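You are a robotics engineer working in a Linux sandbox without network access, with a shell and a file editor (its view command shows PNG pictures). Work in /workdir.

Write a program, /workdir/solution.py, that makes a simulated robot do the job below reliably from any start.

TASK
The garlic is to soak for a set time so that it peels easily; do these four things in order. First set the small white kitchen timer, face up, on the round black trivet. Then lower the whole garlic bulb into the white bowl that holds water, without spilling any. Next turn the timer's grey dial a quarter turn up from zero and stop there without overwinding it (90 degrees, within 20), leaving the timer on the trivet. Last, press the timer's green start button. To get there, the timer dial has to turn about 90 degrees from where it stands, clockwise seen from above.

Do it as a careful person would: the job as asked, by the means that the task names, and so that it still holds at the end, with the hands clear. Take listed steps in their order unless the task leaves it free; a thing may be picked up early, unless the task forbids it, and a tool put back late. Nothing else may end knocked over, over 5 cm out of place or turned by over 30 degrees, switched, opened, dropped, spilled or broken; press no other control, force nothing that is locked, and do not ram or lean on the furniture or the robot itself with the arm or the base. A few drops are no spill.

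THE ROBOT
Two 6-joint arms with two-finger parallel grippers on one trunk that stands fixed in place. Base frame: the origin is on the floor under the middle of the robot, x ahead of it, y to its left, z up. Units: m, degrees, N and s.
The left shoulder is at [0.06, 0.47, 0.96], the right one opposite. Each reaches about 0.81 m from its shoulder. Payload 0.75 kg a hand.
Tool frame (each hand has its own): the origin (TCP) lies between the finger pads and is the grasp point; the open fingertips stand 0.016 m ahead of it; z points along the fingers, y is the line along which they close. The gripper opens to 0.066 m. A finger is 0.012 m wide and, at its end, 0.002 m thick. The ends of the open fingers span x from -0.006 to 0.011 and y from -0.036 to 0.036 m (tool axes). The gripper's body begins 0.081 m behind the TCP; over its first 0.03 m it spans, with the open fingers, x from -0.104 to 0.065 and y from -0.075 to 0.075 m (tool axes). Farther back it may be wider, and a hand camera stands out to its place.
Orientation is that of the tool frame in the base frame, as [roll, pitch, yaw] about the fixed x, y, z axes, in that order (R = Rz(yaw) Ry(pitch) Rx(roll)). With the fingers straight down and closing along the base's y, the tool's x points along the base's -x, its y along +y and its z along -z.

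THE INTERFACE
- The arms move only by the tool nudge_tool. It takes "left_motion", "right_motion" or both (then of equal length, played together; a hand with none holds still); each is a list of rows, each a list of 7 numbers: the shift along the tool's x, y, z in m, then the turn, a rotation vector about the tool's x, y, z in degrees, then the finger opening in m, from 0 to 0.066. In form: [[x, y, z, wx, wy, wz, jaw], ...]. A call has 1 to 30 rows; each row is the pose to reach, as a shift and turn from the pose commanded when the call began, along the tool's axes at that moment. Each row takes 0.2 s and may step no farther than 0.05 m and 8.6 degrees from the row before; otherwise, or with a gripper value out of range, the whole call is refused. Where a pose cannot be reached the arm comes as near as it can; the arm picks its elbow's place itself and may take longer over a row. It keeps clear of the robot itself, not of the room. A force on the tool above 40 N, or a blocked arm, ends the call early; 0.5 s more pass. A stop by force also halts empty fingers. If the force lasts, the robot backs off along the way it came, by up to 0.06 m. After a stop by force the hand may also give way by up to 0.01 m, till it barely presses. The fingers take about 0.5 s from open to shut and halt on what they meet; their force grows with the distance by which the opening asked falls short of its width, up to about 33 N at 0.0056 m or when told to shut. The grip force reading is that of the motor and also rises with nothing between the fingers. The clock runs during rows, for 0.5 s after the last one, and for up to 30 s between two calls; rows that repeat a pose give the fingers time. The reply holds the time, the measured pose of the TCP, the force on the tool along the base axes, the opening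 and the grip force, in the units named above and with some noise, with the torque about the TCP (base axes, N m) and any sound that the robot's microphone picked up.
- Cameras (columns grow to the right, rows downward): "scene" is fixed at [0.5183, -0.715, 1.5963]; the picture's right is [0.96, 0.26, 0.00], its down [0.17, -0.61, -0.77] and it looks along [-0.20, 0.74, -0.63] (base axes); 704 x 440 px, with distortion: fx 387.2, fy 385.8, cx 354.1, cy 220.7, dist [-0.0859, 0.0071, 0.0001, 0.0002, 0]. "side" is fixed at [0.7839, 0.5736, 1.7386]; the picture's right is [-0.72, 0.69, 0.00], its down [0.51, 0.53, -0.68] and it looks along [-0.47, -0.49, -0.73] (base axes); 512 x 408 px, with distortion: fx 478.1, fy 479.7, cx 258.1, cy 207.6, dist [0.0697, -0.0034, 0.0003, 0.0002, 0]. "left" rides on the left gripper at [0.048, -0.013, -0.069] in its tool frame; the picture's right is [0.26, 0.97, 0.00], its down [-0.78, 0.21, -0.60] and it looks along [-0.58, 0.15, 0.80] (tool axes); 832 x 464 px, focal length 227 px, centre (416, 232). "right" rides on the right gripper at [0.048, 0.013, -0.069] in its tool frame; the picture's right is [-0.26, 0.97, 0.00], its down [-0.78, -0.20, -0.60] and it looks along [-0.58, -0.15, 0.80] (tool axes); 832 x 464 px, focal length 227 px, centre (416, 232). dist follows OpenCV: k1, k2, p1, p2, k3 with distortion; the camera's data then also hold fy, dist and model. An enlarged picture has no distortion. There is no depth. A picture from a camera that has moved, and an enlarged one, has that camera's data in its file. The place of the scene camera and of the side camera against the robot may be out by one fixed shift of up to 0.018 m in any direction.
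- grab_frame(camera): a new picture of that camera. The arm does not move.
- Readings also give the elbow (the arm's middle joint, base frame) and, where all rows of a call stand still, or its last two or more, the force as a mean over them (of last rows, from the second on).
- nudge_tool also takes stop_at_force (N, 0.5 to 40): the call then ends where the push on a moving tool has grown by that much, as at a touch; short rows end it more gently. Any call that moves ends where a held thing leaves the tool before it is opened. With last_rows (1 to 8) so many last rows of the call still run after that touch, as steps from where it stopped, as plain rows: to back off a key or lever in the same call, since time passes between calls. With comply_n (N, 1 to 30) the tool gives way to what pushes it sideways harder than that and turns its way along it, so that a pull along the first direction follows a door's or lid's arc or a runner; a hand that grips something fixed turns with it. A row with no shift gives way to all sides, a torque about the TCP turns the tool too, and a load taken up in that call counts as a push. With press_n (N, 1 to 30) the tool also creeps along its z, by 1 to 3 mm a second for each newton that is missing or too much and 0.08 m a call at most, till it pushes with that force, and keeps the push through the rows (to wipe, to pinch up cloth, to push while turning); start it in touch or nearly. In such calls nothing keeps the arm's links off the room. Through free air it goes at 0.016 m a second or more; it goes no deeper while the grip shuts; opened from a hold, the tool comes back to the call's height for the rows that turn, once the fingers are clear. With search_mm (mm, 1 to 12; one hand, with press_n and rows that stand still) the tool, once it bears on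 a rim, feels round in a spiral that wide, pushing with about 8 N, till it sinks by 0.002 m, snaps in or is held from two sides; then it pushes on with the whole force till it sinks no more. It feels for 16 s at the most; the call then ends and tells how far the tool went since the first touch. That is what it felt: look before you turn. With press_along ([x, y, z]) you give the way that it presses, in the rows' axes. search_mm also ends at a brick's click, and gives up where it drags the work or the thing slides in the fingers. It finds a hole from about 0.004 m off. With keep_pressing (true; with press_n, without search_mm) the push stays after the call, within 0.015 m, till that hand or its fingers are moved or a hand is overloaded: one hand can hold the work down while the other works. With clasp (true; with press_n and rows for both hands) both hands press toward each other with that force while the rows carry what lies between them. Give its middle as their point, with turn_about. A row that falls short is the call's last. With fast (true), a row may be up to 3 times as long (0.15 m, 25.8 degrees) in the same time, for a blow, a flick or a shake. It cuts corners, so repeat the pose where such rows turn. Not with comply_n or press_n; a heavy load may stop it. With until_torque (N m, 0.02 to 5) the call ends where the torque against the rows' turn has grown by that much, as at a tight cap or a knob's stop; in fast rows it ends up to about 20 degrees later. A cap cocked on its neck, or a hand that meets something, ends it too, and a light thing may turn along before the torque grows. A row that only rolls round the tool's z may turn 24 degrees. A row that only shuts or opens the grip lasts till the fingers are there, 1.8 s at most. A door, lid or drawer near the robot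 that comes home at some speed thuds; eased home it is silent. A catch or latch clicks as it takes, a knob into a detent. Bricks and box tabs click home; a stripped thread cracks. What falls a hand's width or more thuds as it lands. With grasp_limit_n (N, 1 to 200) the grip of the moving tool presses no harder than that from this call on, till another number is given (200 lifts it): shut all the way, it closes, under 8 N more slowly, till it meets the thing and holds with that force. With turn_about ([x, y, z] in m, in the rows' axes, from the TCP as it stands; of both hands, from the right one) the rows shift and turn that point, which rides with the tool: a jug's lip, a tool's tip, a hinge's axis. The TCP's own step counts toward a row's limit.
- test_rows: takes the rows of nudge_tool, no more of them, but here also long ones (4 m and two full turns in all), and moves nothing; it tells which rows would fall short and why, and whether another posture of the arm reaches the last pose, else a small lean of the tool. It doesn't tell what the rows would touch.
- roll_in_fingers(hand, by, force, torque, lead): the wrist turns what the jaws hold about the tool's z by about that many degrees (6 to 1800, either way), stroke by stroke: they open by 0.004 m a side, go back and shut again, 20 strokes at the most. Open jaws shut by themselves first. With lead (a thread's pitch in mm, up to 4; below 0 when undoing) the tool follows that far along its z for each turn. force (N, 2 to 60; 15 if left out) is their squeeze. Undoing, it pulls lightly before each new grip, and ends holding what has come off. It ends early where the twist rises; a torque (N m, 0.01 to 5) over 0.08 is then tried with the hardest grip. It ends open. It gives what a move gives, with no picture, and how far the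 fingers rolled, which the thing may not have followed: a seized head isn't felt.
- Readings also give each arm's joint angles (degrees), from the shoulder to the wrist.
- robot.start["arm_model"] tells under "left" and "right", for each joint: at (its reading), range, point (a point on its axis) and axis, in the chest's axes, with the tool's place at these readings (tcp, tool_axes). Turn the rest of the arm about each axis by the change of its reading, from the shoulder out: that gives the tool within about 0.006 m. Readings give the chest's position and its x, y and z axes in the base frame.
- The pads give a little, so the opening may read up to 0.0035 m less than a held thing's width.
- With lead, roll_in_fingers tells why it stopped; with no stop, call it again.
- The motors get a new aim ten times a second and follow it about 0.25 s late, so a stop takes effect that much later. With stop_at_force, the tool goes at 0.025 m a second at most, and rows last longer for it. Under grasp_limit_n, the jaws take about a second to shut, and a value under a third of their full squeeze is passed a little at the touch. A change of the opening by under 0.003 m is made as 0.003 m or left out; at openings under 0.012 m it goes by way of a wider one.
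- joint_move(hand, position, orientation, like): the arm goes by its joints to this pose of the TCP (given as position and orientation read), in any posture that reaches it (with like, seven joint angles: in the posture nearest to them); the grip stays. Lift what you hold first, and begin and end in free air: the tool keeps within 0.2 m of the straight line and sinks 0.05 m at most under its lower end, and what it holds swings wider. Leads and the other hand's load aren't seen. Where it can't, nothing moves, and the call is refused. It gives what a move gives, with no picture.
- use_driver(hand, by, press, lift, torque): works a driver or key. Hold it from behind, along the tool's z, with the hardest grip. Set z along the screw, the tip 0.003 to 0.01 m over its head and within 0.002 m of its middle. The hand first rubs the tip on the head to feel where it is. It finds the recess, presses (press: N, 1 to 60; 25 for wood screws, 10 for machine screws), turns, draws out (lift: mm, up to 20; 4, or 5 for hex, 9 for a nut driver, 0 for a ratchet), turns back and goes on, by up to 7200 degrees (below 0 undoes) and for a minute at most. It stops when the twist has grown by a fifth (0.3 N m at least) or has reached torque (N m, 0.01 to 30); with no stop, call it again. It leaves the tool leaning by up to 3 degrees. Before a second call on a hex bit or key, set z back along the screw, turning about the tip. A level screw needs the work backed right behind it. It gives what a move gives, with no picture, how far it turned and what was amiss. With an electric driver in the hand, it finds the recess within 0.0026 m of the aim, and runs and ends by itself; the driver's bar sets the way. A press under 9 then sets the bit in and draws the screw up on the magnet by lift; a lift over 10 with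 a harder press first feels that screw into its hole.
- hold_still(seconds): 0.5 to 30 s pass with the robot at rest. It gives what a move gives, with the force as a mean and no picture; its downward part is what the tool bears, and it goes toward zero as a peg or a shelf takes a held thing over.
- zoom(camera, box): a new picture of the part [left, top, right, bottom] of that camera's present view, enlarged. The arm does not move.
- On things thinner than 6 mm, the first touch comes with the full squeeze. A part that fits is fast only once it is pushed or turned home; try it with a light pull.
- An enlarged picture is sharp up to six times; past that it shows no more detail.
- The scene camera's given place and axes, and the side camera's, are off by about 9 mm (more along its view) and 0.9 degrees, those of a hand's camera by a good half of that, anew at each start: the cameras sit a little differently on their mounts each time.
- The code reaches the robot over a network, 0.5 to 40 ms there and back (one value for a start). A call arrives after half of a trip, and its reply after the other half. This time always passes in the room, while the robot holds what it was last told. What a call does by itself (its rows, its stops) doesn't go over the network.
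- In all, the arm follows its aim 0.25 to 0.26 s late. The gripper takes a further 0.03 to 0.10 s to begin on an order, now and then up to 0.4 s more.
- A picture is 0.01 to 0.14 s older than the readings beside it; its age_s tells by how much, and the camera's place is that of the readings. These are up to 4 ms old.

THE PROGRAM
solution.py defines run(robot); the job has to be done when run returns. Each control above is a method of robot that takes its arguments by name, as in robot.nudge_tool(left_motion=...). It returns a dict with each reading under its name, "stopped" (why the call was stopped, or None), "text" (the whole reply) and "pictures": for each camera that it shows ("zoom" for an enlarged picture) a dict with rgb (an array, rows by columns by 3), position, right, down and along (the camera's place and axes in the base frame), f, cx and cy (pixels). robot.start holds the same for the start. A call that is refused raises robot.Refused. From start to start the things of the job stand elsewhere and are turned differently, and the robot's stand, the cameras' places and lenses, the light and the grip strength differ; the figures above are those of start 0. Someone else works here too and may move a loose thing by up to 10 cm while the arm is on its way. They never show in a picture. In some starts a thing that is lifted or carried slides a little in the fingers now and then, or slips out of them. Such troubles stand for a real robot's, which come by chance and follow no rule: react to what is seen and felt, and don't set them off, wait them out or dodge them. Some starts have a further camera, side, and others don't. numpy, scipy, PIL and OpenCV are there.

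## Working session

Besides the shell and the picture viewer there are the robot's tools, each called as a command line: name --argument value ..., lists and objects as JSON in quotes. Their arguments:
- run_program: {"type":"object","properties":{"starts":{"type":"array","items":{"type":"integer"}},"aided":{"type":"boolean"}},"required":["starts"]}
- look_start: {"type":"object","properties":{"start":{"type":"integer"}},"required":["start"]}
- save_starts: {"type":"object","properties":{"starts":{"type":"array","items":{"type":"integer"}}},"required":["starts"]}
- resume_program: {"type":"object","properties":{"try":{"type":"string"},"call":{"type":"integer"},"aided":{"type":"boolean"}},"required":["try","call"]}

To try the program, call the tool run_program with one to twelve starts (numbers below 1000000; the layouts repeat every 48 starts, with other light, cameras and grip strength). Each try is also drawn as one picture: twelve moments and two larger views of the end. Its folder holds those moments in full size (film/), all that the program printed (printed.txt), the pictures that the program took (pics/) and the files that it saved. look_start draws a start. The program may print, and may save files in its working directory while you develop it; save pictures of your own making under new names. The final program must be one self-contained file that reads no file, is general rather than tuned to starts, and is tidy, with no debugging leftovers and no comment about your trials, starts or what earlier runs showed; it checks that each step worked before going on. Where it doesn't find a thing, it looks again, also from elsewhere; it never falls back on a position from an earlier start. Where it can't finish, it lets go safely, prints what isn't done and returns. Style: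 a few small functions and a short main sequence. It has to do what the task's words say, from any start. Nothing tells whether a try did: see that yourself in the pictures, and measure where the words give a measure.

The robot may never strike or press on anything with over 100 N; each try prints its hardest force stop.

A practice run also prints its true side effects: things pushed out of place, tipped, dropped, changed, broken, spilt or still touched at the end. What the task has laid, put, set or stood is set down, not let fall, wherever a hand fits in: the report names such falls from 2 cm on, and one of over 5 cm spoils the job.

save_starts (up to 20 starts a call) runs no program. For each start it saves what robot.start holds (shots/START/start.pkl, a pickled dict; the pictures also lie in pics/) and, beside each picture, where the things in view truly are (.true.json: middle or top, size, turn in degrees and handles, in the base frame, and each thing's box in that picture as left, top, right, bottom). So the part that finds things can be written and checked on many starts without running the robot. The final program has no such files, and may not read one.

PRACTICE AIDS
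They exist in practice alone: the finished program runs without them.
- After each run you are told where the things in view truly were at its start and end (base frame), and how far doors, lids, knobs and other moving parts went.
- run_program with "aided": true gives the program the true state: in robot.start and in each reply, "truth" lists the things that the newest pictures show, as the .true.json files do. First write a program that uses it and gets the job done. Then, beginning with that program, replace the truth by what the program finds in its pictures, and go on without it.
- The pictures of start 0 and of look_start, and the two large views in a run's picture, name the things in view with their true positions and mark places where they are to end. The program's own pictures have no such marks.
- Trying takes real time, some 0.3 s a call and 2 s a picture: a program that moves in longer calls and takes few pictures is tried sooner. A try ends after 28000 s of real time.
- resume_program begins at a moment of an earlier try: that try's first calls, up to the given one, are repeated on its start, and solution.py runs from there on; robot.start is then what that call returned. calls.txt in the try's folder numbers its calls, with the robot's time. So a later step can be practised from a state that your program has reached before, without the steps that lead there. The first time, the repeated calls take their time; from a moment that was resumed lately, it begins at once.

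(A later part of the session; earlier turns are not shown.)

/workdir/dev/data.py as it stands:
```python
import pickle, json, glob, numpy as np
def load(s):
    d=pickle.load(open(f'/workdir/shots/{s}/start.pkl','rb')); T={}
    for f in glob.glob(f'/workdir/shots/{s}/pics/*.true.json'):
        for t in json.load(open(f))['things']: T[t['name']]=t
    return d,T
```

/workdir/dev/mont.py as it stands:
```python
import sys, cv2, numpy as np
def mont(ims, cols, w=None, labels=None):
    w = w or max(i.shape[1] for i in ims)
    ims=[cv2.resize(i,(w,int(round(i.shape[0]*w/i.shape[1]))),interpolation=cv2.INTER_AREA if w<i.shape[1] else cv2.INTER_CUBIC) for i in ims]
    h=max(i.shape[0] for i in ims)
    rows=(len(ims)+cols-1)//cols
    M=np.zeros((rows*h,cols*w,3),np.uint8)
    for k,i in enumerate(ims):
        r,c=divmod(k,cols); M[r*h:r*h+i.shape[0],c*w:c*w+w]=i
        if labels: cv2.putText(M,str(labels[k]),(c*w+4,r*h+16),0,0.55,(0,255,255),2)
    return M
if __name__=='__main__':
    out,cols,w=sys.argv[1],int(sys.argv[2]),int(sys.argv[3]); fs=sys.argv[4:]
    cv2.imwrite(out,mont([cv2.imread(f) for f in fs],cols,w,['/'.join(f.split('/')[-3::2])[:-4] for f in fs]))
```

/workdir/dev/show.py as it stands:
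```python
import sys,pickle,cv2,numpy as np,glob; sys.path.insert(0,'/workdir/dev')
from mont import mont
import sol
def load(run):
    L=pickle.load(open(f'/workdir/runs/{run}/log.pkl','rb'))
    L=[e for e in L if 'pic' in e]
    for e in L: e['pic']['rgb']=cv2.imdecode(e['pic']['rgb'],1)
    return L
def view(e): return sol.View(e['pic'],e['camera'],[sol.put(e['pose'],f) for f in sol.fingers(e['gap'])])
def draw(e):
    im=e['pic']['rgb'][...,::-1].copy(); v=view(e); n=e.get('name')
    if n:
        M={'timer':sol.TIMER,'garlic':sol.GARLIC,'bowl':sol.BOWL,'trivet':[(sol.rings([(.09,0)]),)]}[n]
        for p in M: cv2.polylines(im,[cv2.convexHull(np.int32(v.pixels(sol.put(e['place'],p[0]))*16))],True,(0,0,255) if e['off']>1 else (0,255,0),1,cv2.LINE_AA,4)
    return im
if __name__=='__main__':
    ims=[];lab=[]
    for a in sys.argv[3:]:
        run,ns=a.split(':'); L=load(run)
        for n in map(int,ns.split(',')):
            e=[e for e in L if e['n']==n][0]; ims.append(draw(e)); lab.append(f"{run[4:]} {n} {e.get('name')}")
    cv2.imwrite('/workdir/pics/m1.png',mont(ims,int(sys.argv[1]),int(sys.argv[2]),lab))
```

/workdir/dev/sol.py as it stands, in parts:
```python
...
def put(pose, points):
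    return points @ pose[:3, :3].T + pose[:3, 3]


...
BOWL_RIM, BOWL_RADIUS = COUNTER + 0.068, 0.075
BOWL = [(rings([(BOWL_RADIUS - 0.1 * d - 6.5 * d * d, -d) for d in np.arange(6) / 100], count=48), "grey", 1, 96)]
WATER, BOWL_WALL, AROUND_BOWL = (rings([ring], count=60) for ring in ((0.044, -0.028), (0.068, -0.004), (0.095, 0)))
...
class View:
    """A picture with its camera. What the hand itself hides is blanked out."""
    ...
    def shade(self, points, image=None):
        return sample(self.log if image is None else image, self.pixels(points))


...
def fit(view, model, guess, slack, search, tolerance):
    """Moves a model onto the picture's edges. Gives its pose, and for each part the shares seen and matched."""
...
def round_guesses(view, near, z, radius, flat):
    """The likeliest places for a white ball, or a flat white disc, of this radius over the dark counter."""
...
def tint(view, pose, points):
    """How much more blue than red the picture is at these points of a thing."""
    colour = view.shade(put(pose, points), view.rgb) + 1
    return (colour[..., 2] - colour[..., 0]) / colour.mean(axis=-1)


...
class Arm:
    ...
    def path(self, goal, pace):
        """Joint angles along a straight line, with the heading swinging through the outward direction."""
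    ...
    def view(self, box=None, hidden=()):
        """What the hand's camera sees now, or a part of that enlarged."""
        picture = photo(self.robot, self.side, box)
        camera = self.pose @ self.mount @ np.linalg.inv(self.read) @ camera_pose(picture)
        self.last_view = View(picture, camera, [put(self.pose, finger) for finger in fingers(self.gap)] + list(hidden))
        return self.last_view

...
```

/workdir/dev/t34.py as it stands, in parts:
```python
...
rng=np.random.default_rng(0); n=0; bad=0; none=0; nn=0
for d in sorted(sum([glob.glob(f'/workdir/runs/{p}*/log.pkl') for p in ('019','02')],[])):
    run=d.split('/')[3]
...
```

```bash
cd /workdir && for s in 533 1973 847; do grep -B7 -A1 "Setback: the timer" runs/027_start$s/trace.txt | cut -c1-140; echo; done; grep -E "^ *3[89] " runs/027_start922/trace.txt | cut -c1-170; python3 dev/show.py 3 620 027_start847:61,65,39 027_start922:39 027_start533:79
```

```text
 73 r look timer off 4.1 [ 625 -138  961] tilt 0.3 yaw -19 true-err [-0.   0.2] -0.2 wr [ 0.   1.1 -3.3] []
 74 r move [ 602 -160  991] sw41 ln56 err [ 0.7  1.  -0.9] 0.3 F [4. 0. 5.] gap 66.1 s0.525 
 75 r look timer off 0.6 [ 625 -139  961] tilt 0.1 yaw -19 true-err [-0.3 -0.6] -0.4 wr [-0.3  1.1 -2.7] []
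 76 r grip 22 -> 22.4 0.1N
 77 r move [ 605 -154  977] sw41 ln56 err [ 0.7 -1.3  0.5] 0.2 F [5. 0. 7.] gap 22.4 s0.524 
 78 r move [ 606 -151  972] sw40 ln56 err [ 0.3 -0.4  0.1] 0.6 F [5. 0. 6.] gap 22.4 s0.523 
 79 r look timer off inf [ 625 -139  961] tilt 0.1 yaw -19 true-err [-0.3 -0.6] -0.4 wr [-0.3  1.1 -2.7] []
Setback: the timer is not where it was.
 80 r move [ 595 -181 1030] sw43 ln56 err [-0.3  1.  -0.2] 0.5 F [ -2.   2. -10.] gap 22.4 s0.525 

    dial 89.7 {'now': 88.5}
112 r move [ 557 -176 1067] sw0 ln36 err [-0.9  0.6 -1.3] 0.6 F [4. 2. 8.] gap 66.0 s0.531 
113 r look trivet off 2.0 [ 640 -128  938] tilt 0.0 true-err [2.  4.1]  [0.53]
114 r move [ 620 -183 1028] sw15 ln44 err [-0.2 -2.8  0.1] 0.3 F [-12.  -4.  -0.] gap 66.0 s0.534 
115 r look timer off 1.6 [ 626 -143  964] tilt 0.4 yaw -26 true-err [1.4 1.4] -0.4 wr [-0.1  1.1 -2.8] []
116 r move [ 630 -176  997] sw15 ln44 err [ 1.6 -1.6  1.9] 0.3 F [ 1. -0.  5.] gap 66.0 s0.533 
117 r look timer off 29.0 [ 650 -125  964] tilt 0.2 yaw -28 true-err [ 1.  -0.2] -1.6 wr [-1.   1.  -1.5] []
Setback: the timer is not where it was.
118 r move [ 612 -194 1063] sw14 ln44 err [1.4 2.8 0. ] 0.5 F [-2.  0. -9.] gap 66.0 s0.539 

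    dial 85.5 {'now': 85.4}
176 r move [ 459  -85 1074] sw0 ln32 err [ 0.1 -1.   0.6] 0.2 F [-14. -12.  -8.] gap 66.0 s0.531 
177 r look trivet off 0.0 [520 -26 938] tilt 0.0 true-err [2.9 4. ]  [0.57]
178 r move [ 514  -81 1030] sw15 ln40 err [ 0.7  0.3 -2.9] 0.8 F [-8. -5.  1.] gap 66.0 s0.523 
179 r look timer off 0.5 [509 -41 964] tilt 0.2 yaw -14 true-err [1.2 3.3] -0.9 wr [-0.7  1.   1.8] []
180 r move [521 -72 997] sw15 ln40 err [-0.6  0.6  3.6] 0.6 F [3. 1. 6.] gap 66.0 s0.517 
181 r look timer off 31.3 [512 -10 964] tilt 0.1 yaw -11 true-err [0.3 3.3] 0.8 wr [-0.1  1.1  0.8] []
Setback: the timer is not where it was.
182 r move [ 507  -91 1067] sw16 ln41 err [ 1.5 -2.1 -2.1] 0.5 F [ 1.  2. -9.] gap 66.0 s0.525 

 38 l move [ 508  349 1116] sw0 ln24 err [ 0.4 -1.8 -2.6] 0.8 F [-16.   5.  -9.] gap 66.0 s0.527 
 39 l look bowl off inf [565 333 984] tilt 0.1 true-err [-1.5  1.5] wr [-0.3 -1.8 -0.1] [[1.0, 1.0], [1.0, 1.0], [0.77, 0.22]]
```

View /workdir/pics/m1.png

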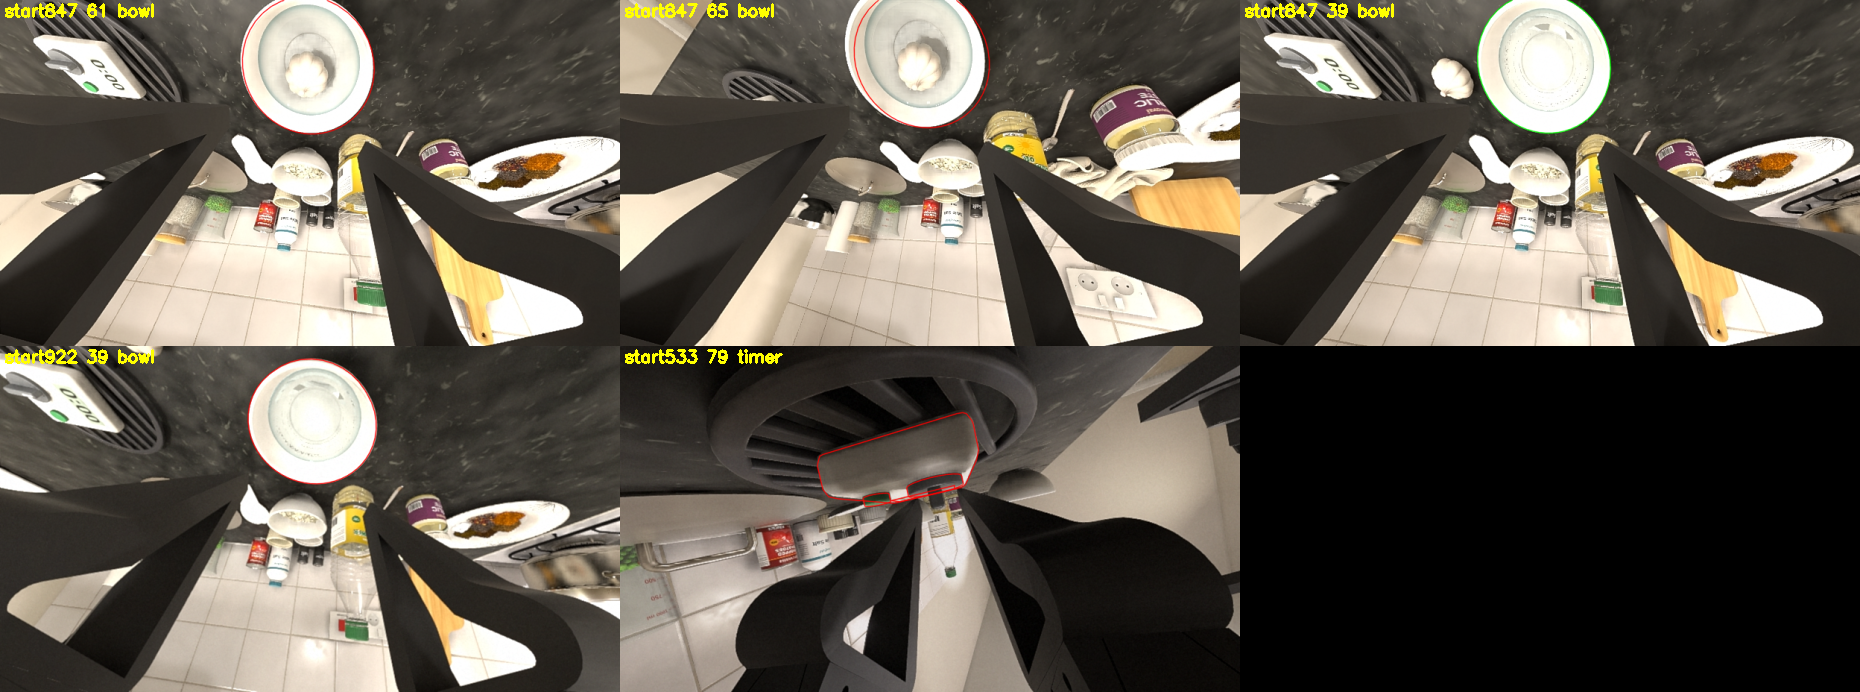

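```bash
cd /workdir && cat > dev/t35.py <<'E'
import sys,glob,json,pickle; sys.path.insert(0,'/workdir/dev')
from show import *
from sol import *
import warnings; warnings.simplefilter('ignore')
sol.DBG=[]
np.set_printoptions(precision=3,suppress=True,linewidth=200)
seen=set()
for f in glob.glob('/workdir/shots/*/pics/*.true.json'):
    for t in json.load(open(f)):
        if 'bowl' in t['name'] or 'ramekin' in t['name'] or 'dish' in t['name']: seen.add((t['name'],tuple(t.get('size',()))))
print(seen)
def stats(v,p):
    rgbw=v.shade(put(p,BOWL_WALL),v.rgb)
    return [np.nanpercentile(tint(v,p,WATER),70),np.nanmedian(tint(v,p,BOWL_WALL)),np.nanmedian(tint(v,p,AROUND_BOWL)),np.nanmedian(rgbw[:,0]),np.nanmedian(v.shade(put(p,WATER),v.rgb)[:,0])]
rows=[]
for d in sorted(sum([glob.glob(f'/workdir/runs/{p}*/log.pkl') for p in ('016','017','018','019','02')],[])):
    run=d.split('/')[3]
    for e in load(run):
        if e.get('name')!='bowl' or e['gap']<0.06: continue
        v=view(e); p,s,m=fit(v,BOWL,e['place'],[0.01,0.01,0.004]+[0.03]*3,0.015,0.003)
        if m[0]>0.8: rows.append((stats(v,p),run,e['n']))
A=np.array([r[0] for r in rows]); print(len(A))
o=np.argsort(A[:,0]-A[:,1])
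for i in list(o[:14])+list(o[len(o)//2:len(o)//2+3]): print(rows[i][1:],A[i],round(A[i,0]-A[i,1],3),round(A[i,0]-A[i,2],3))
print('vs counter',np.percentile(A[:,0]-A[:,2],[0,5,50,95,100]),'wall-counter unclipped',np.percentile((A[:,1]-A[:,2])[A[:,3]<245],[0,5,50,95,100]))
E
python3 dev/t35.py
```

```text
Traceback (most recent call last):
  File "/workdir/dev/t35.py", line 10, in <module>
    if 'bowl' in t['name'] or 'ramekin' in t['name'] or 'dish' in t['name']: seen.add((t['name'],tuple(t.get('size',()))))
                 ~^^^^^^^^
TypeError: string indices must be integers, not 'str'
```

```bash
cd /workdir && sed -i "s/for t in json.load(open(f)):/for t in json.load(open(f))['things']:/" dev/t35.py && python3 dev/t35.py
```

```text
{('onion bowl', (0.14, 0.138, 0.075)), ('cereal bowl', (0.15, 0.148, 0.068))}
222
('027_start847', 65) [ -0.085  -0.015  -0.185 254.09  225.883] -0.07 0.1
('027_start847', 128) [ -0.078  -0.015  -0.181 254.972 244.26 ] -0.063 0.103
('027_start847', 108) [ -0.064  -0.001  -0.188 254.59  242.112] -0.063 0.124
('027_start847', 105) [ -0.084  -0.021  -0.202 251.785 226.38 ] -0.062 0.119
('027_start847', 125) [ -0.08   -0.02   -0.188 254.828 240.126] -0.06 0.108
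('027_start847', 61) [ -0.062  -0.004  -0.184 254.941 248.417] -0.057 0.123
('027_start847', 85) [ -0.038  -0.001  -0.182 254.995 253.034] -0.037 0.144
('027_start922', 39) [ -0.064  -0.033  -0.181 253.295 249.054] -0.031 0.117
('027_start847', 68) [ -0.082  -0.054  -0.187 254.43  232.181] -0.028 0.105
('020_start53', 76) [ -0.08   -0.066  -0.2   232.501 231.76 ] -0.014 0.119
('020_start53', 116) [ -0.079  -0.071  -0.193 233.519 233.072] -0.009 0.113
('027_start847', 8) [ -0.029  -0.028  -0.19  254.848 254.871] -0.002 0.16
('027_start847', 145) [ -0.083  -0.081  -0.185 230.156 220.977] -0.002 0.102
('017_start16', 12) [ -0.132  -0.132  -0.251 243.269 228.688] 0.001 0.12
('016_start8', 66) [ -0.093  -0.145  -0.192 213.171 181.725] 0.052 0.099
('018_start20', 80) [ -0.1    -0.151  -0.228 211.685 200.109] 0.052 0.128
('020_start35', 84) [ -0.06   -0.112  -0.175 188.551 162.708] 0.052 0.116
vs counter [0.066 0.088 0.111 0.135 0.188] wall-counter unclipped [-0.001  0.028  0.058  0.114  0.152]
```

```bash
cd /workdir && cat > dev/t36.py <<'E'
import sys,glob,json,pickle,re; sys.path.insert(0,'/workdir/dev')
from show import *
from sol import *
import data
from PIL import Image
import warnings; warnings.simplefilter('ignore')
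sol.DBG=[]
TRUE={s:np.array(data.load(s)[1]['cereal bowl']['centre']) for s in range(36)}
rows=[]
def cands(v,true,tag,near=None):
    for g in round_guesses(v,near,BOWL_RIM,BOWL_RADIUS,flat=True):
        p,s,m=fit(v,BOWL,g,[0.01,0.01,0.004]+[0.03]*3,0.015,0.003)
        if s>0.4 and m>0.7 and abs(p[2,3]-BOWL_RIM)<0.04:
            c=np.nanmedian(v.shade(put(p,BOWL_WALL))-v.shade(put(p,AROUND_BOWL)))
            if c>15:
                w=tint(v,p,WATER); wall=np.nanmedian(tint(v,p,BOWL_WALL)); ar=np.nanmedian(tint(v,p,AROUND_BOWL))
                rows.append(dict(tag=tag,ok=np.linalg.norm(p[:2,3]-true[:2])<0.07,s=s[0],m=m[0],dz=p[2,3]-BOWL_RIM,w70=np.nanpercentile(w,70),w50=np.nanmedian(w),wall=wall,ar=ar,red=np.nanmedian(v.shade(put(p,BOWL_WALL),v.rgb)[:,0]),wred=np.nanmedian(v.shade(put(p,WATER),v.rgb)[:,0]),pos=p[:3,3]))
done=set()
for d in sorted(glob.glob('/workdir/runs/0*_start*')):
    st=int(d.split('start')[1])
    if st in done or st%48>35: continue
    done.add(st)
    for c in ('scene','side'):
        try: pic=json.load(open(f'{d}/pics/000_{c}.json'))
        except FileNotFoundError: continue
        pic['rgb']=np.array(Image.open(f'{d}/pics/000_{c}.png').convert('RGB'))
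        cands(View(pic),TRUE[st%48],(c,st))
    if glob.glob(d+'/log.pkl') and d.split('/')[-1]>'015':
        for e in load(d.split('/')[-1]):
            if e['side']=='left' and e['gap']>0.06 and e.get('name') in ('bowl',None): cands(view(e),TRUE[st%48],('hand',st,e['n']))
pickle.dump(rows,open('/tmp/rows.pkl','wb'))
E
time python3 dev/t36.py; cat > dev/t37.py <<'E'
import pickle,numpy as np
np.set_printoptions(precision=3,suppress=True,linewidth=200)
R=pickle.load(open('/tmp/rows.pkl','rb'))
for cam in ('scene','side','hand'):
    for ok in (True,False):
        r=[x for x in R if x['tag'][0]==cam and x['ok']==ok]
        if not r: continue
        g=lambda k:np.array([x[k] for x in r])
        print(cam,ok,len(r),'vs wall',np.percentile(g('w70')-g('wall'),[0,5,50,95,100]),'vs counter',np.percentile(g('w70')-g('ar'),[0,5,50,95,100]),'dz',np.percentile(g('dz'),[0,50,100]),'m',np.percentile(g('m'),[0,50,100]))
for x in sorted([x for x in R if not x['ok']],key=lambda x:x['ar']-x['w70'])[:10]: print({k:(np.round(v,3).tolist() if k!='tag' else v) for k,v in x.items() if k!='ok'})
E
python3 dev/t37.py
```

```text
scene True 68 vs wall [0.023 0.028 0.054 0.087 0.128] vs counter [0.029 0.052 0.105 0.159 0.193] dz [-0.008  0.005  0.023] m [0.729 0.979 1.   ]
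scene False 31 vs wall [-0.08  -0.069 -0.025 -0.014 -0.011] vs counter [-0.143 -0.124  0.013  0.064  0.105] dz [-0.016 -0.011  0.001] m [0.74  0.875 1.   ]
side True 70 vs wall [0.    0.005 0.037 0.079 0.177] vs counter [0.046 0.056 0.112 0.157 0.241] dz [-0.001  0.006  0.015] m [0.771 0.979 1.   ]
side False 41 vs wall [-0.105 -0.077 -0.029 -0.014 -0.008] vs counter [-0.059 -0.033  0.022  0.063  0.084] dz [-0.018 -0.011 -0.002] m [0.74  0.854 1.   ]
hand True 197 vs wall [-0.074 -0.051  0.052  0.068  0.074] vs counter [0.083 0.092 0.111 0.142 0.182] dz [-0.007  0.001  0.012] m [1. 1. 1.]
hand False 62 vs wall [-0.046 -0.038  0.002  0.01   0.023] vs counter [0.03  0.048 0.075 0.096 0.128] dz [-0.017 -0.004  0.006] m [0.729 0.781 0.917]
{'tag': ('hand', 100, 60), 's': 0.49, 'm': 0.745, 'dz': -0.006, 'w70': -0.03500000014901161, 'w50': -0.12300000339746475, 'wall': -0.02800000086426735, 'ar': -0.16300000250339508, 'red': 204.31100463867188, 'wred': 138.80799865722656, 'pos': [0.487, -0.139, 0.982]}
{'tag': ('hand', 847, 72), 's': 1.0, 'm': 0.781, 'dz': -0.012, 'w70': -0.0949999988079071, 'w50': -0.12099999934434891, 'wall': -0.05700000002980232, 'ar': -0.210999995470047, 'red': 254.5959930419922, 'wred': 250.78799438476562, 'pos': [0.744, 0.222, 0.976]}
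{'tag': ('hand', 20, 8), 's': 1.0, 'm': 0.781, 'dz': -0.001, 'w70': -0.13199999928474426, 'w50': -0.16699999570846558, 'wall': -0.14300000667572021, 'ar': -0.23899999260902405, 'red': 203.53500366210938, 'wred': 180.96299743652344, 'pos': [0.708, 0.311, 0.987]}
{'tag': ('scene', 5), 's': 1.0, 'm': 0.802, 'dz': -0.002, 'w70': -0.20399999618530273, 'w50': -0.22100000083446503, 'wall': -0.18400000035762787, 'ar': -0.30799999833106995, 'red': 172.94700622558594, 'wred': 151.38900756835938, 'pos': [0.855, 0.159, 0.986]}
{'tag': ('hand', 12, 70), 's': 1.0, 'm': 0.771, 'dz': -0.011, 'w70': -0.09099999815225601, 'w50': -0.12200000137090683, 'wall': -0.09099999815225601, 'ar': -0.18700000643730164, 'red': 215.33399963378906, 'wred': 189.625, 'pos': [0.687, 0.213, 0.977]}
{'tag': ('hand', 847, 112), 's': 1.0, 'm': 0.802, 'dz': -0.012, 'w70': -0.11800000071525574, 'w50': -0.14800000190734863, 'wall': -0.09399999678134918, 'ar': -0.21299999952316284, 'red': 252.1959991455078, 'wred': 232.05499267578125, 'pos': [0.743, 0.223, 0.976]}
{'tag': ('hand', 847, 92), 's': 1.0, 'm': 0.812, 'dz': -0.012, 'w70': -0.11400000005960464, 'w50': -0.1340000033378601, 'wall': -0.0820000022649765, 'ar': -0.20800000429153442, 'red': 253.84800720214844, 'wred': 241.95899963378906, 'pos': [0.744, 0.222, 0.976]}
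{'tag': ('hand', 19, 89), 's': 1.0, 'm': 0.885, 'dz': -0.016, 'w70': -0.14100000262260437, 'w50': -0.18000000715255737, 'wall': -0.10300000011920929, 'ar': -0.23499999940395355, 'red': 214.05499267578125, 'wred': 197.88499450683594, 'pos': [0.695, 0.284, 0.972]}
{'tag': ('hand', 20, 63), 's': 1.0, 'm': 0.792, 'dz': -0.006, 'w70': -0.13899999856948853, 'w50': -0.1679999977350235, 'wall': -0.1469999998807907, 'ar': -0.23100000619888306, 'red': 207.10000610351562, 'wred': 186.27499389648438, 'pos': [0.704, 0.31, 0.982]}
{'tag': ('hand', 19, 174), 's': 1.0, 'm': 0.917, 'dz': -0.015, 'w70': -0.14399999380111694, 'w50': -0.18299999833106995, 'wall': -0.10100000351667404, 'ar': -0.23499999940395355, 'red': 189.54299926757812, 'wred': 174.36300659179688, 'pos': [0.696, 0.289, 0.973]}
real	0m52.236s
user	0m51.500s
sys	0m0.784s
```

```bash
cd /workdir && sed -i "s/pos=p\[:3,3\]))/pos=p[:3,3],W=w,WL=tint(v,p,BOWL_WALL)))/" dev/t36.py && python3 dev/t36.py && python3 - <<'E'
import pickle,numpy as np
np.set_printoptions(precision=3,suppress=True,linewidth=200)
R=[x for x in pickle.load(open('/tmp/rows.pkl','rb')) if x['m']>0.78 and x['s']>0.6]
for a,b in ((70,50),(70,25),(70,10),(50,25),(50,10),(85,25),(85,10)):
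    f=lambda x:np.nanpercentile(x['W'],a)-np.nanpercentile(x['WL'],b)
    print(a,b,end=': ')
    for cams in (('scene','side'),('hand',)):
        T=[f(x) for x in R if x['ok'] and x['tag'][0] in cams]; F=[f(x) for x in R if not x['ok'] and x['tag'][0] in cams]
        print(cams[0],'T',np.percentile(T,[0,3,10,50]),'F',np.percentile(F,[50,90,100]),end='  ')
    print()
E
```

```text
70 50: scene T [0.    0.008 0.019 0.047] F [-0.027 -0.014 -0.008]  hand T [-0.074 -0.061 -0.024  0.052] F [-0.001  0.01   0.023]  
70 25: scene T [0.025 0.036 0.051 0.07 ] F [-0.009  0.004  0.017]  hand T [-0.033 -0.001  0.054  0.072] F [0.011 0.027 0.032]  
70 10: scene T [0.044 0.064 0.066 0.087] F [0.004 0.019 0.039]  hand T [0.013 0.06  0.072 0.083] F [0.03  0.044 0.053]  
50 25: scene T [0.022 0.031 0.043 0.064] F [-0.042 -0.012  0.004]  hand T [-0.038 -0.014  0.051  0.067] F [-0.007  0.005  0.02 ]  
50 10: scene T [0.04  0.058 0.061 0.081] F [-0.026  0.004  0.023]  hand T [-0.017  0.055  0.067  0.079] F [0.009 0.022 0.029]  
85 25: scene T [0.032 0.039 0.054 0.075] F [0.006 0.022 0.034]  hand T [-0.027  0.012  0.058  0.076] F [0.025 0.035 0.041]  
85 10: scene T [0.051 0.066 0.071 0.092] F [0.022 0.037 0.055]  hand T [0.017 0.065 0.077 0.087] F [0.044 0.055 0.069]  
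```

```bash
cd /workdir; ls; wc -l src/*; cat src/a_seeing.py
```

```text
cand1.py
dev
pics
runs
shots
solution.py
src
src_old1
src_old2
src_old3
start0
  360 src/a_seeing.py
  246 src/b_arms.py
  142 src/c_job.py
  214 src/d_steps.py
    5 src/y_fault.py
   14 src/y_fault_drop.txt
   66 src/z_dev.py
 1047 total
"""Sets the timer on the trivet, soaks the garlic, winds the dial a quarter turn and presses start.

The fixed cameras tell roughly where things are. The hand cameras, calibrated on the fingers, guide
the hands by fitting models of the things to their outlines. Lengths in m, angles in degrees.
"""
from contextlib import contextmanager, suppress
from itertools import product

import cv2
import numpy as np
from scipy.ndimage import maximum_filter, uniform_filter
from scipy.optimize import least_squares
from scipy.spatial.transform import Rotation


class Setback(Exception):
    """An attempt at a step has gone wrong."""


# ---------------------------------------------------------------- geometry

UP = np.array([0.0, 0.0, 1.0])


def frame(place=(0, 0, 0), turn=np.eye(3)):
    pose = np.eye(4)
    pose[:3, :3], pose[:3, 3] = turn, place
    return pose


def euler(order, *angles):
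    return Rotation.from_euler(order, angles, degrees=True).as_matrix().reshape(3, 3)


def level(place, heading=0):
    return frame(place, euler("Z", heading))


def put(pose, points):
    return points @ pose[:3, :3].T + pose[:3, 3]


def bearing(vector):
    return np.degrees(np.arctan2(vector[..., 1], vector[..., 0]))


def wrap(angle):
    return (angle + 180) % 360 - 180


def tilt(pose):
    return np.degrees(np.arccos(min(pose[2, 2], 1)))


def apart(a, b):
    """Horizontal distance between two poses."""
    return np.linalg.norm(a[:2, 3] - b[:2, 3])


def rings(profile, centre=(0, 0), count=24):
    """Points round an upright axis, one ring for each (radius, height) of the profile."""
    a = np.arange(count) * 2 * np.pi / count
    return np.vstack([np.c_[centre[0] + r * np.cos(a), centre[1] + r * np.sin(a), np.full(count, z)]
                      for r, z in profile])


def grid(xs, ys, z):
    return np.stack(np.broadcast_arrays(xs[:, None], ys[None, :], z), axis=-1)


# ---------------------------------------------------------------- the things
# A model is a list of convex parts: (points, picture channel, +1 if brighter inside, edge samples).

COUNTER = 0.92
WORK_AREA = np.array([[0.2, -0.6], [0.84, 0.7]])
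TRIVET_TOP, BAR_PITCH = COUNTER + 0.018, 0.0205
BOWL_RIM, BOWL_RADIUS = COUNTER + 0.068, 0.075
BOWL = [(rings([(BOWL_RADIUS - 0.1 * d - 6.5 * d * d, -d) for d in np.arange(6) / 100], count=48), "grey", 1, 96)]
WATER, BOWL_WALL, AROUND_BOWL = (rings([ring], count=60) for ring in ((0.044, -0.028), (0.068, -0.004), (0.095, 0)))
GARLIC_MIDDLE, GARLIC_RADIUS = COUNTER + 0.02, 0.0273
BULB = rings([(GARLIC_RADIUS * np.cos(a), 0.0215 * np.sin(a)) for a in np.linspace(-1.4, 1.4, 11)])
GARLIC = [(BULB, "grey", 1, 60)]

# The timer's frame lies in the middle of its face, with y towards the display, where the dial points at zero.
TIMER_HEIGHT = 0.022
DIAL, DISC_RADIUS, DISC_TOP, MARK_TOP = np.array([-0.014, -0.018, 0]), 0.0159, 0.0046, 0.0166
BUTTON, BUTTON_RADIUS = np.array([0.021, -0.02, 0.0046]), 0.0075
DISPLAY = grid(np.array([-0.0258, 0.0258]), np.array([0.0152, 0.0369]), 0).reshape(-1, 3)
CORNER = [(0.001, 0), (0.0046, -0.0016), (0.0062, -0.0054), (0.0062, -0.0166), (0.0046, -0.0204)]
CASE = np.vstack([rings(CORNER, corner, count=12) for corner in product((-0.0313, 0.0313), (-0.0388, 0.0388))])
TIMER = [(CASE, "grey", 1, 120),
         (rings([(BUTTON_RADIUS, 0), (BUTTON_RADIUS, BUTTON[2])], BUTTON), "green", 1, 24),
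         (rings([(DISC_RADIUS, 0), (DISC_RADIUS, DISC_TOP)], DIAL), "grey", -1, 40),
         (DISPLAY, "green", 1, 40)]

# A finger, from its tip back, as cross-sections: z, and the spans in x and y. The hand's frame lies between the tips.
FINGER = [(0, (-0.0049, 0.005), (-0.0001, 0.0016)), (-0.028, (-0.0147, 0.0104), (0.0026, 0.0143)),
          (-0.061, (-0.03, 0.02), (0.003, 0.034)), (-0.096, (-0.064, 0.02), (0, 0.075))]
TIP = frame((0.0036, 0, 0.016))


def fingers(gap, sections=FINGER):
    return [np.array([(x, side * (gap / 2 + y), z) for z, xs, ys in sections for x in xs for y in ys])
            for side in (-1, 1)]


# ---------------------------------------------------------------- seeing

def photo(robot, camera, box=None):
    if box:
        return robot.zoom(camera=camera, box=box)["pictures"]["zoom"]
    return robot.grab_frame(camera=camera)["pictures"][camera]


def camera_pose(picture):
    return frame(picture["position"], np.transpose([picture[axis] for axis in ("right", "down", "along")]))


class View:
    """A picture with its camera. What the hand itself hides is blanked out."""

    def __init__(self, picture, camera=None, hidden=()):
        self.camera = camera_pose(picture) if camera is None else camera
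        self.eye = self.camera[:3, 3]
        self.focal = np.array([picture["f"], picture.get("fy", picture["f"])])
        self.centre = np.array([picture["cx"], picture["cy"]]) - 0.5
        self.k1, self.k2 = picture.get("dist", (0, 0))[:2]
        blank = np.zeros(picture["rgb"].shape[:2], np.uint8)
        for points in hidden:
            cv2.fillConvexPoly(blank, cv2.convexHull(np.int32(self.pixels(points))), 1)
        self.rgb = np.where(cv2.dilate(blank, np.ones((7, 7)))[..., None], np.nan, np.float32(picture["rgb"]))
        self.grey = self.rgb.mean(axis=2)
        self.log = 40 * np.log(self.grey + 10)
        self.green = self.rgb[..., 1] - self.rgb[..., ::2].mean(axis=2)

    def stretch(self, flat):
        r2 = np.minimum((flat ** 2).sum(axis=-1, keepdims=True), 2)
        return 1 + self.k1 * r2 + self.k2 * r2 ** 2

    def pixels(self, points):
        local = (points - self.eye) @ self.camera[:3, :3]
        flat = local[..., :2] / np.maximum(local[..., 2:], 0.005)
        return flat * self.stretch(flat) * self.focal + self.centre

    def at_height(self, pixel, z):
        flat = seen = (pixel - self.centre) / self.focal
        for _ in range(4):
            flat = seen / self.stretch(flat)
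        ray = self.camera[:3, :3] @ np.append(flat, 1)
        return self.eye + ray * (z - self.eye[2]) / min(ray[2], -1e-3)

    def scale(self, point):
        """Pixels to the metre at a point."""
        return self.focal[0] / max((point - self.eye) @ self.camera[:3, 2], 0.03)

    def shade(self, points, image=None):
        return sample(self.log if image is None else image, self.pixels(points))


def sample(image, pixels):
    flat = np.float32(pixels).reshape(len(pixels), -1, 2)
    values = cv2.remap(image, flat, None, cv2.INTER_LINEAR, borderValue=(np.nan,) * 3)
    return values.reshape(pixels.shape[:-1] + image.shape[2:])


def outline(view, points, pose, count):
    """Evenly spaced model points on a convex part's silhouette, and their outward normals in the picture."""
    pixels = view.pixels(put(pose, points))
    hull = cv2.convexHull(np.float32(pixels), returnPoints=False)[:, 0]
    hull = np.append(hull, hull[0])
    sides = np.diff(pixels[hull], axis=0)
    run = np.append(0, np.cumsum(np.linalg.norm(sides, axis=1) + 1e-9))
    spots = (np.arange(count) + 0.5) * run[-1] / count
    normals = sides @ [[0, -1], [1, 0]] / np.diff(run)[:, None]
    return (np.transpose([np.interp(spots, run, axis) for axis in points[hull].T]),
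            normals[np.searchsorted(run, spots) - 1])


def edges(view, part, pose, reach):
    """A part's visible outline points, their normals, the edges found within reach, and which of these are clear."""
    points, channel, sign, count = part
    points, normals = outline(view, points, pose, count)
    pixels = view.pixels(put(pose, points))
    steps = np.arange(-reach - 1, reach + 1.01, 0.5)
    across = pixels[:, None] + steps[:, None] * normals[:, None]
    along = (normals @ [[0, 1], [-1, 0]])[:, None]
    profile = sign * np.mean([sample(getattr(view, channel), across + k * along) for k in (-1, 0, 1)], axis=0)
    drop, steps = profile[:, :-4] - profile[:, 4:], steps[2:-2]
    seen = np.isfinite(drop[:, len(steps) // 2])
    drop = np.nan_to_num(drop)
    best = np.argmax(drop * (1 - 0.4 * (steps / reach) ** 2), axis=1)
    peak = drop[np.arange(count), best]
    weight = np.maximum(drop - 0.6 * peak[:, None], 0) * (abs(steps - steps[best, None]) <= 2) + 1e-9
    found = pixels + normals * (weight @ steps / weight.sum(axis=1))[:, None]
    clear = peak > max(1.5, 0.2 * np.percentile(peak, 85))
    return points[seen], normals[seen], found[seen], clear[seen]


def fit(view, model, guess, slack, search, tolerance):
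    """Moves a model onto the picture's edges. Gives its pose, and for each part the shares seen and matched."""
    def moved(change):
        return guess @ frame(change[:3], Rotation.from_rotvec(change[3:]).as_matrix())

    def misfit(change, points, normals, found):
        return ((view.pixels(put(moved(change), points)) - found) * normals).sum(axis=1)

    scale, change, prior = view.scale(guess[:3, 3]), np.zeros(6), 1 / np.square(slack)
    for reach in np.maximum(np.geomspace(search, tolerance, 8) * scale, 2):
        parts = [edges(view, part, moved(change), reach) for part in model]
        *match, clear = map(np.concatenate, zip(*parts))
        for _ in range(3):
            error = misfit(change, *match)
            slope = np.array([misfit(change + 1e-5 * unit, *match) - error for unit in np.eye(6)]) / 1e-5
            weighted = slope * clear / ((reach / 4) ** 2 + error ** 2)
            change -= np.linalg.solve(weighted @ slope.T + np.diag(prior), weighted @ error + prior * change)
    hits = [(abs(misfit(change, *match)) < reach / 2) & clear for *match, clear in parts]
    seen = np.array([len(hit) / part[3] for hit, part in zip(hits, model)])
    return moved(change), seen, np.array([hit.sum() / max(len(hit), 1) for hit in hits])


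def search_area(near, z, step, margin=0):
    low, high = WORK_AREA if near is None else (near[:2, 3] - 0.14, near[:2, 3] + 0.14)
    return grid(*[np.arange(low[axis] - margin, high[axis] + margin, step) for axis in (0, 1)], z)


def timer_guesses(view):
    """For each green spot of the button's size, the timer pose that best explains what surrounds it."""
    spots = grid(np.arange(-0.052, 0.053, 0.004), np.arange(-0.06, 0.061, 0.004), 0).reshape(-1, 3)
    white = (abs(spots[:, :2]) < (0.0375, 0.045)).all(axis=1) & (np.linalg.norm(spots - DIAL, axis=1) > DISC_RADIUS)
    turns = [level((0, 0, 0), heading) @ frame(-BUTTON) for heading in range(0, 360, 6)]
    around = np.array([put(turn, spots) for turn in turns])
    green = view.rgb[..., 1] - view.rgb[..., ::2].max(axis=2) > 0.1 * view.grey + 4
    _, _, stats, middles = cv2.connectedComponentsWithStats(np.uint8(green))
    for area, middle in zip(stats[1:, 4], middles[1:]):
        for base in (COUNTER, TRIVET_TOP):
            button = view.at_height(middle, base + TIMER_HEIGHT + BUTTON[2])
            if 0.25 < area / (np.pi * (BUTTON_RADIUS * view.scale(button)) ** 2) < 3:
                shades = np.ma.masked_invalid(view.shade(button + around))
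                shades -= shades.mean(axis=1, keepdims=True)
                likeness = ((shades * white).sum(axis=1) / (shades.std(axis=1) + 1)).filled(0) / white.sum()
                if likeness.max() > 0.4:
                    yield frame(button) @ turns[likeness.argmax()]


def find_timer(view, near=None):
    best, best_score = None, 0
    guesses = [(guess, 0.012) for guess in timer_guesses(view)]
    for guess, search in guesses + ([] if near is None else [(near, 0.012), (near, 0.004)]):
        pose, seen, matched = fit(view, TIMER, guess, [0.015] * 3 + [0.08] * 3, search, 0.0012)
        score = seen * matched @ [3, 1, 1, 1]
        case_fits = seen[0] > 0.25 and matched[0] > (0.6 if near is None else 0.45)
        if score > best_score and case_fits and matched[1:].sum() > 1.3:
            best, best_score = pose, score
    return best


def dial_angle(view, timer):
    """How far clockwise from zero the white mark on the dial's ridge points; None if it can't be made out."""
    angles = np.arange(-30, 300)
    strips = grid(np.array([-0.0016, 0, 0.0016]), np.arange(0.005, 0.0135, 0.001), MARK_TOP)
    left, mark, right = view.shade(np.array([put(timer @ level(DIAL, -a), strips) for a in angles])).swapaxes(0, 1)
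    contrast = np.nan_to_num(np.median(mark - np.maximum(left, right), axis=1))
    best = angles[contrast.argmax()]
    weight = np.maximum(contrast - contrast.max() / 2, 0) * (abs(angles - best) < 15)
    return weight @ angles / weight.sum() if contrast.max() > 7 else None


def trivet_matches(view, area):
    """Matches the ring and its bars, at every turn, to this area as seen from above. Gives scores and places."""
    top = view.shade(area)
    seen = np.float32(top < np.nanmedian(top) + 32)
    fine, coarse = (cv2.GaussianBlur(np.nan_to_num(top) * seen, (0, 0), s) / (cv2.GaussianBlur(seen, (0, 0), s) + 1e-6)
                    for s in (0.8, 4))
    detail = np.tanh((fine - coarse) / 4) * seen
    spots = grid(*[np.arange(-0.1, 0.101, 0.002)] * 2, 0)
    radius = np.linalg.norm(spots, axis=2)
    rim = np.cos((radius - 0.0865) * 2 * np.pi / BAR_PITCH) * (abs(radius - 0.0865) < BAR_PITCH / 2)
    for angle in np.radians(np.arange(0, 180, 4)):
        bars = np.cos(spots @ (np.cos(angle), np.sin(angle), 0) * 2 * np.pi / BAR_PITCH) * (radius < 0.078)
        template = np.float32(bars + 1.5 * rim)
        score = cv2.matchTemplate(detail, template, cv2.TM_CCORR) / abs(template).sum()
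        yield score.max(), area[50:, 50:][np.unravel_index(score.argmax(), score.shape)]


def find_trivet(view, near=None):
    heights = TRIVET_TOP + (np.zeros(1) if near is None else np.arange(-0.009, 0.01, 0.003))
    matches = (match for z in heights for match in trivet_matches(view, search_area(near, z, 0.002, margin=0.1)))
    score, place = max(matches, key=lambda match: match[0])
    DBG.append(score)
    return frame((*place[:2], TRIVET_TOP)) if score > 0.2 else None


def round_guesses(view, near, z, radius, flat):
    """The likeliest places for a white ball, or a flat white disc, of this radius over the dark counter."""
    area = search_area(near, z, 0.005)
    facing = UP if flat else view.eye - area
    u = np.cross(facing, (1, 0, 0))
    u, v = (w / np.linalg.norm(w, axis=-1, keepdims=True) for w in (u, np.cross(facing, u)))
    score = 0
    for angle in np.arange(20) * np.pi / 10:
        out = np.cos(angle) * u + np.sin(angle) * v
        step = view.shade(area + (radius - 0.007) * out) - view.shade(area + (radius + 0.008) * out)
        score = score + np.nan_to_num(np.tanh(step / 15)) / 20
    steep = np.linalg.norm(view.eye - area, axis=2) < 2.4 * (view.eye[2] - z)
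    peaks = (score == maximum_filter(score, 9)) & (score > 0.2) & steep
    return ([] if near is None else [near]) + [frame(place) for place in area[peaks][np.argsort(-score[peaks])[:5]]]


def find_garlic(view, near=None):
    """The middle of a bulb that stands upright, or else of one that has tipped over."""
    for tip, guess in product((0.001, 0.5), round_guesses(view, near, GARLIC_MIDDLE, GARLIC_RADIUS, flat=False)):
        pose, seen, matched = fit(view, GARLIC, guess, [0.01, 0.01, 0.002, tip, tip, 0.001], 0.012, 0.004)
        DBG.append((seen[0], matched[0]))
        if seen > 0.7 and matched > (0.58 if guess is near else 0.85):
            inside, around = (np.nanpercentile(view.shade(put(pose, size * BULB)), 10) for size in (0.7, 1.4))
            if inside > around + 20:
                return frame(pose[:3, 3])
    return None


def tint(view, pose, points):
    """How much more blue than red the picture is at these points of a thing."""
    colour = view.shade(put(pose, points), view.rgb) + 1
    return (colour[..., 2] - colour[..., 0]) / colour.mean(axis=-1)


def find_bowl(view, near=None):
    """The bowl with water: a white rim on the dark counter, and no warmer colour inside it than on its wall."""
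    for guess in round_guesses(view, near, BOWL_RIM, BOWL_RADIUS, flat=True):
        pose, seen, matched = fit(view, BOWL, guess, [0.01, 0.01, 0.004] + [0.03] * 3, 0.015, 0.003)
        DBG.append((seen[0], matched[0]))
        if seen > (0.6 if near is None else 0.12) and matched > 0.78 and abs(pose[2, 3] - BOWL_RIM) < 0.04:
            contrast = np.nanmedian(view.shade(put(pose, BOWL_WALL)) - view.shade(put(pose, AROUND_BOWL)))
            blueness = np.nanpercentile(tint(view, pose, WATER), 70) - np.nanmedian(tint(view, pose, BOWL_WALL))
            if contrast > 15 and blueness > (0.004 if near is None else -0.02):
                return pose
    return None


def holds_garlic(view, bowl):
    """Whether there is a patch of the garlic's warm colour in the water. Overexposed blue doesn't count as warm."""
    spots = grid(*[np.arange(-0.044, 0.045, 0.004)] * 2, -0.022)
    warmth = np.nan_to_num(np.nanmedian(tint(view, bowl, WATER)) - tint(view, bowl, spots))
    patches = uniform_filter(warmth * (view.shade(put(bowl, spots), view.rgb)[..., 2] < 248), 5)
    DBG.append(patches[np.linalg.norm(spots[..., :2], axis=2) < 0.033].max())
    return patches[np.linalg.norm(spots[..., :2], axis=2) < 0.033].max() > 0.045


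def find_fingers(view, hand, gap):
    """Where the hand appears to be, going by its dark fingertips against a light background."""
    model = [(points, "log", -1, 60) for points in fingers(gap, FINGER[:2])]
    points, normals = map(np.vstack, zip(*[outline(view, part[0], hand, 40) for part in model]))
    steps = np.arange(-0.021, 0.0211, 0.0015)
    shifts = np.reshape([grid(steps, steps, z) for z in steps], (-1, 1, 3))
    pixels = view.pixels(put(hand, points + shifts))
    contrast = sample(view.log, pixels + 3 * normals) - sample(view.log, pixels - 3 * normals)
    guess = hand @ frame(shifts[np.nansum(np.tanh(contrast / 20), axis=1).argmax(), 0])
    pose, _, matched = fit(view, model, guess, [0.005] * 6, 0.0025, 0.0006)
    DBG.append(matched)
    return pose if matched.min() > 0.53 else None
```

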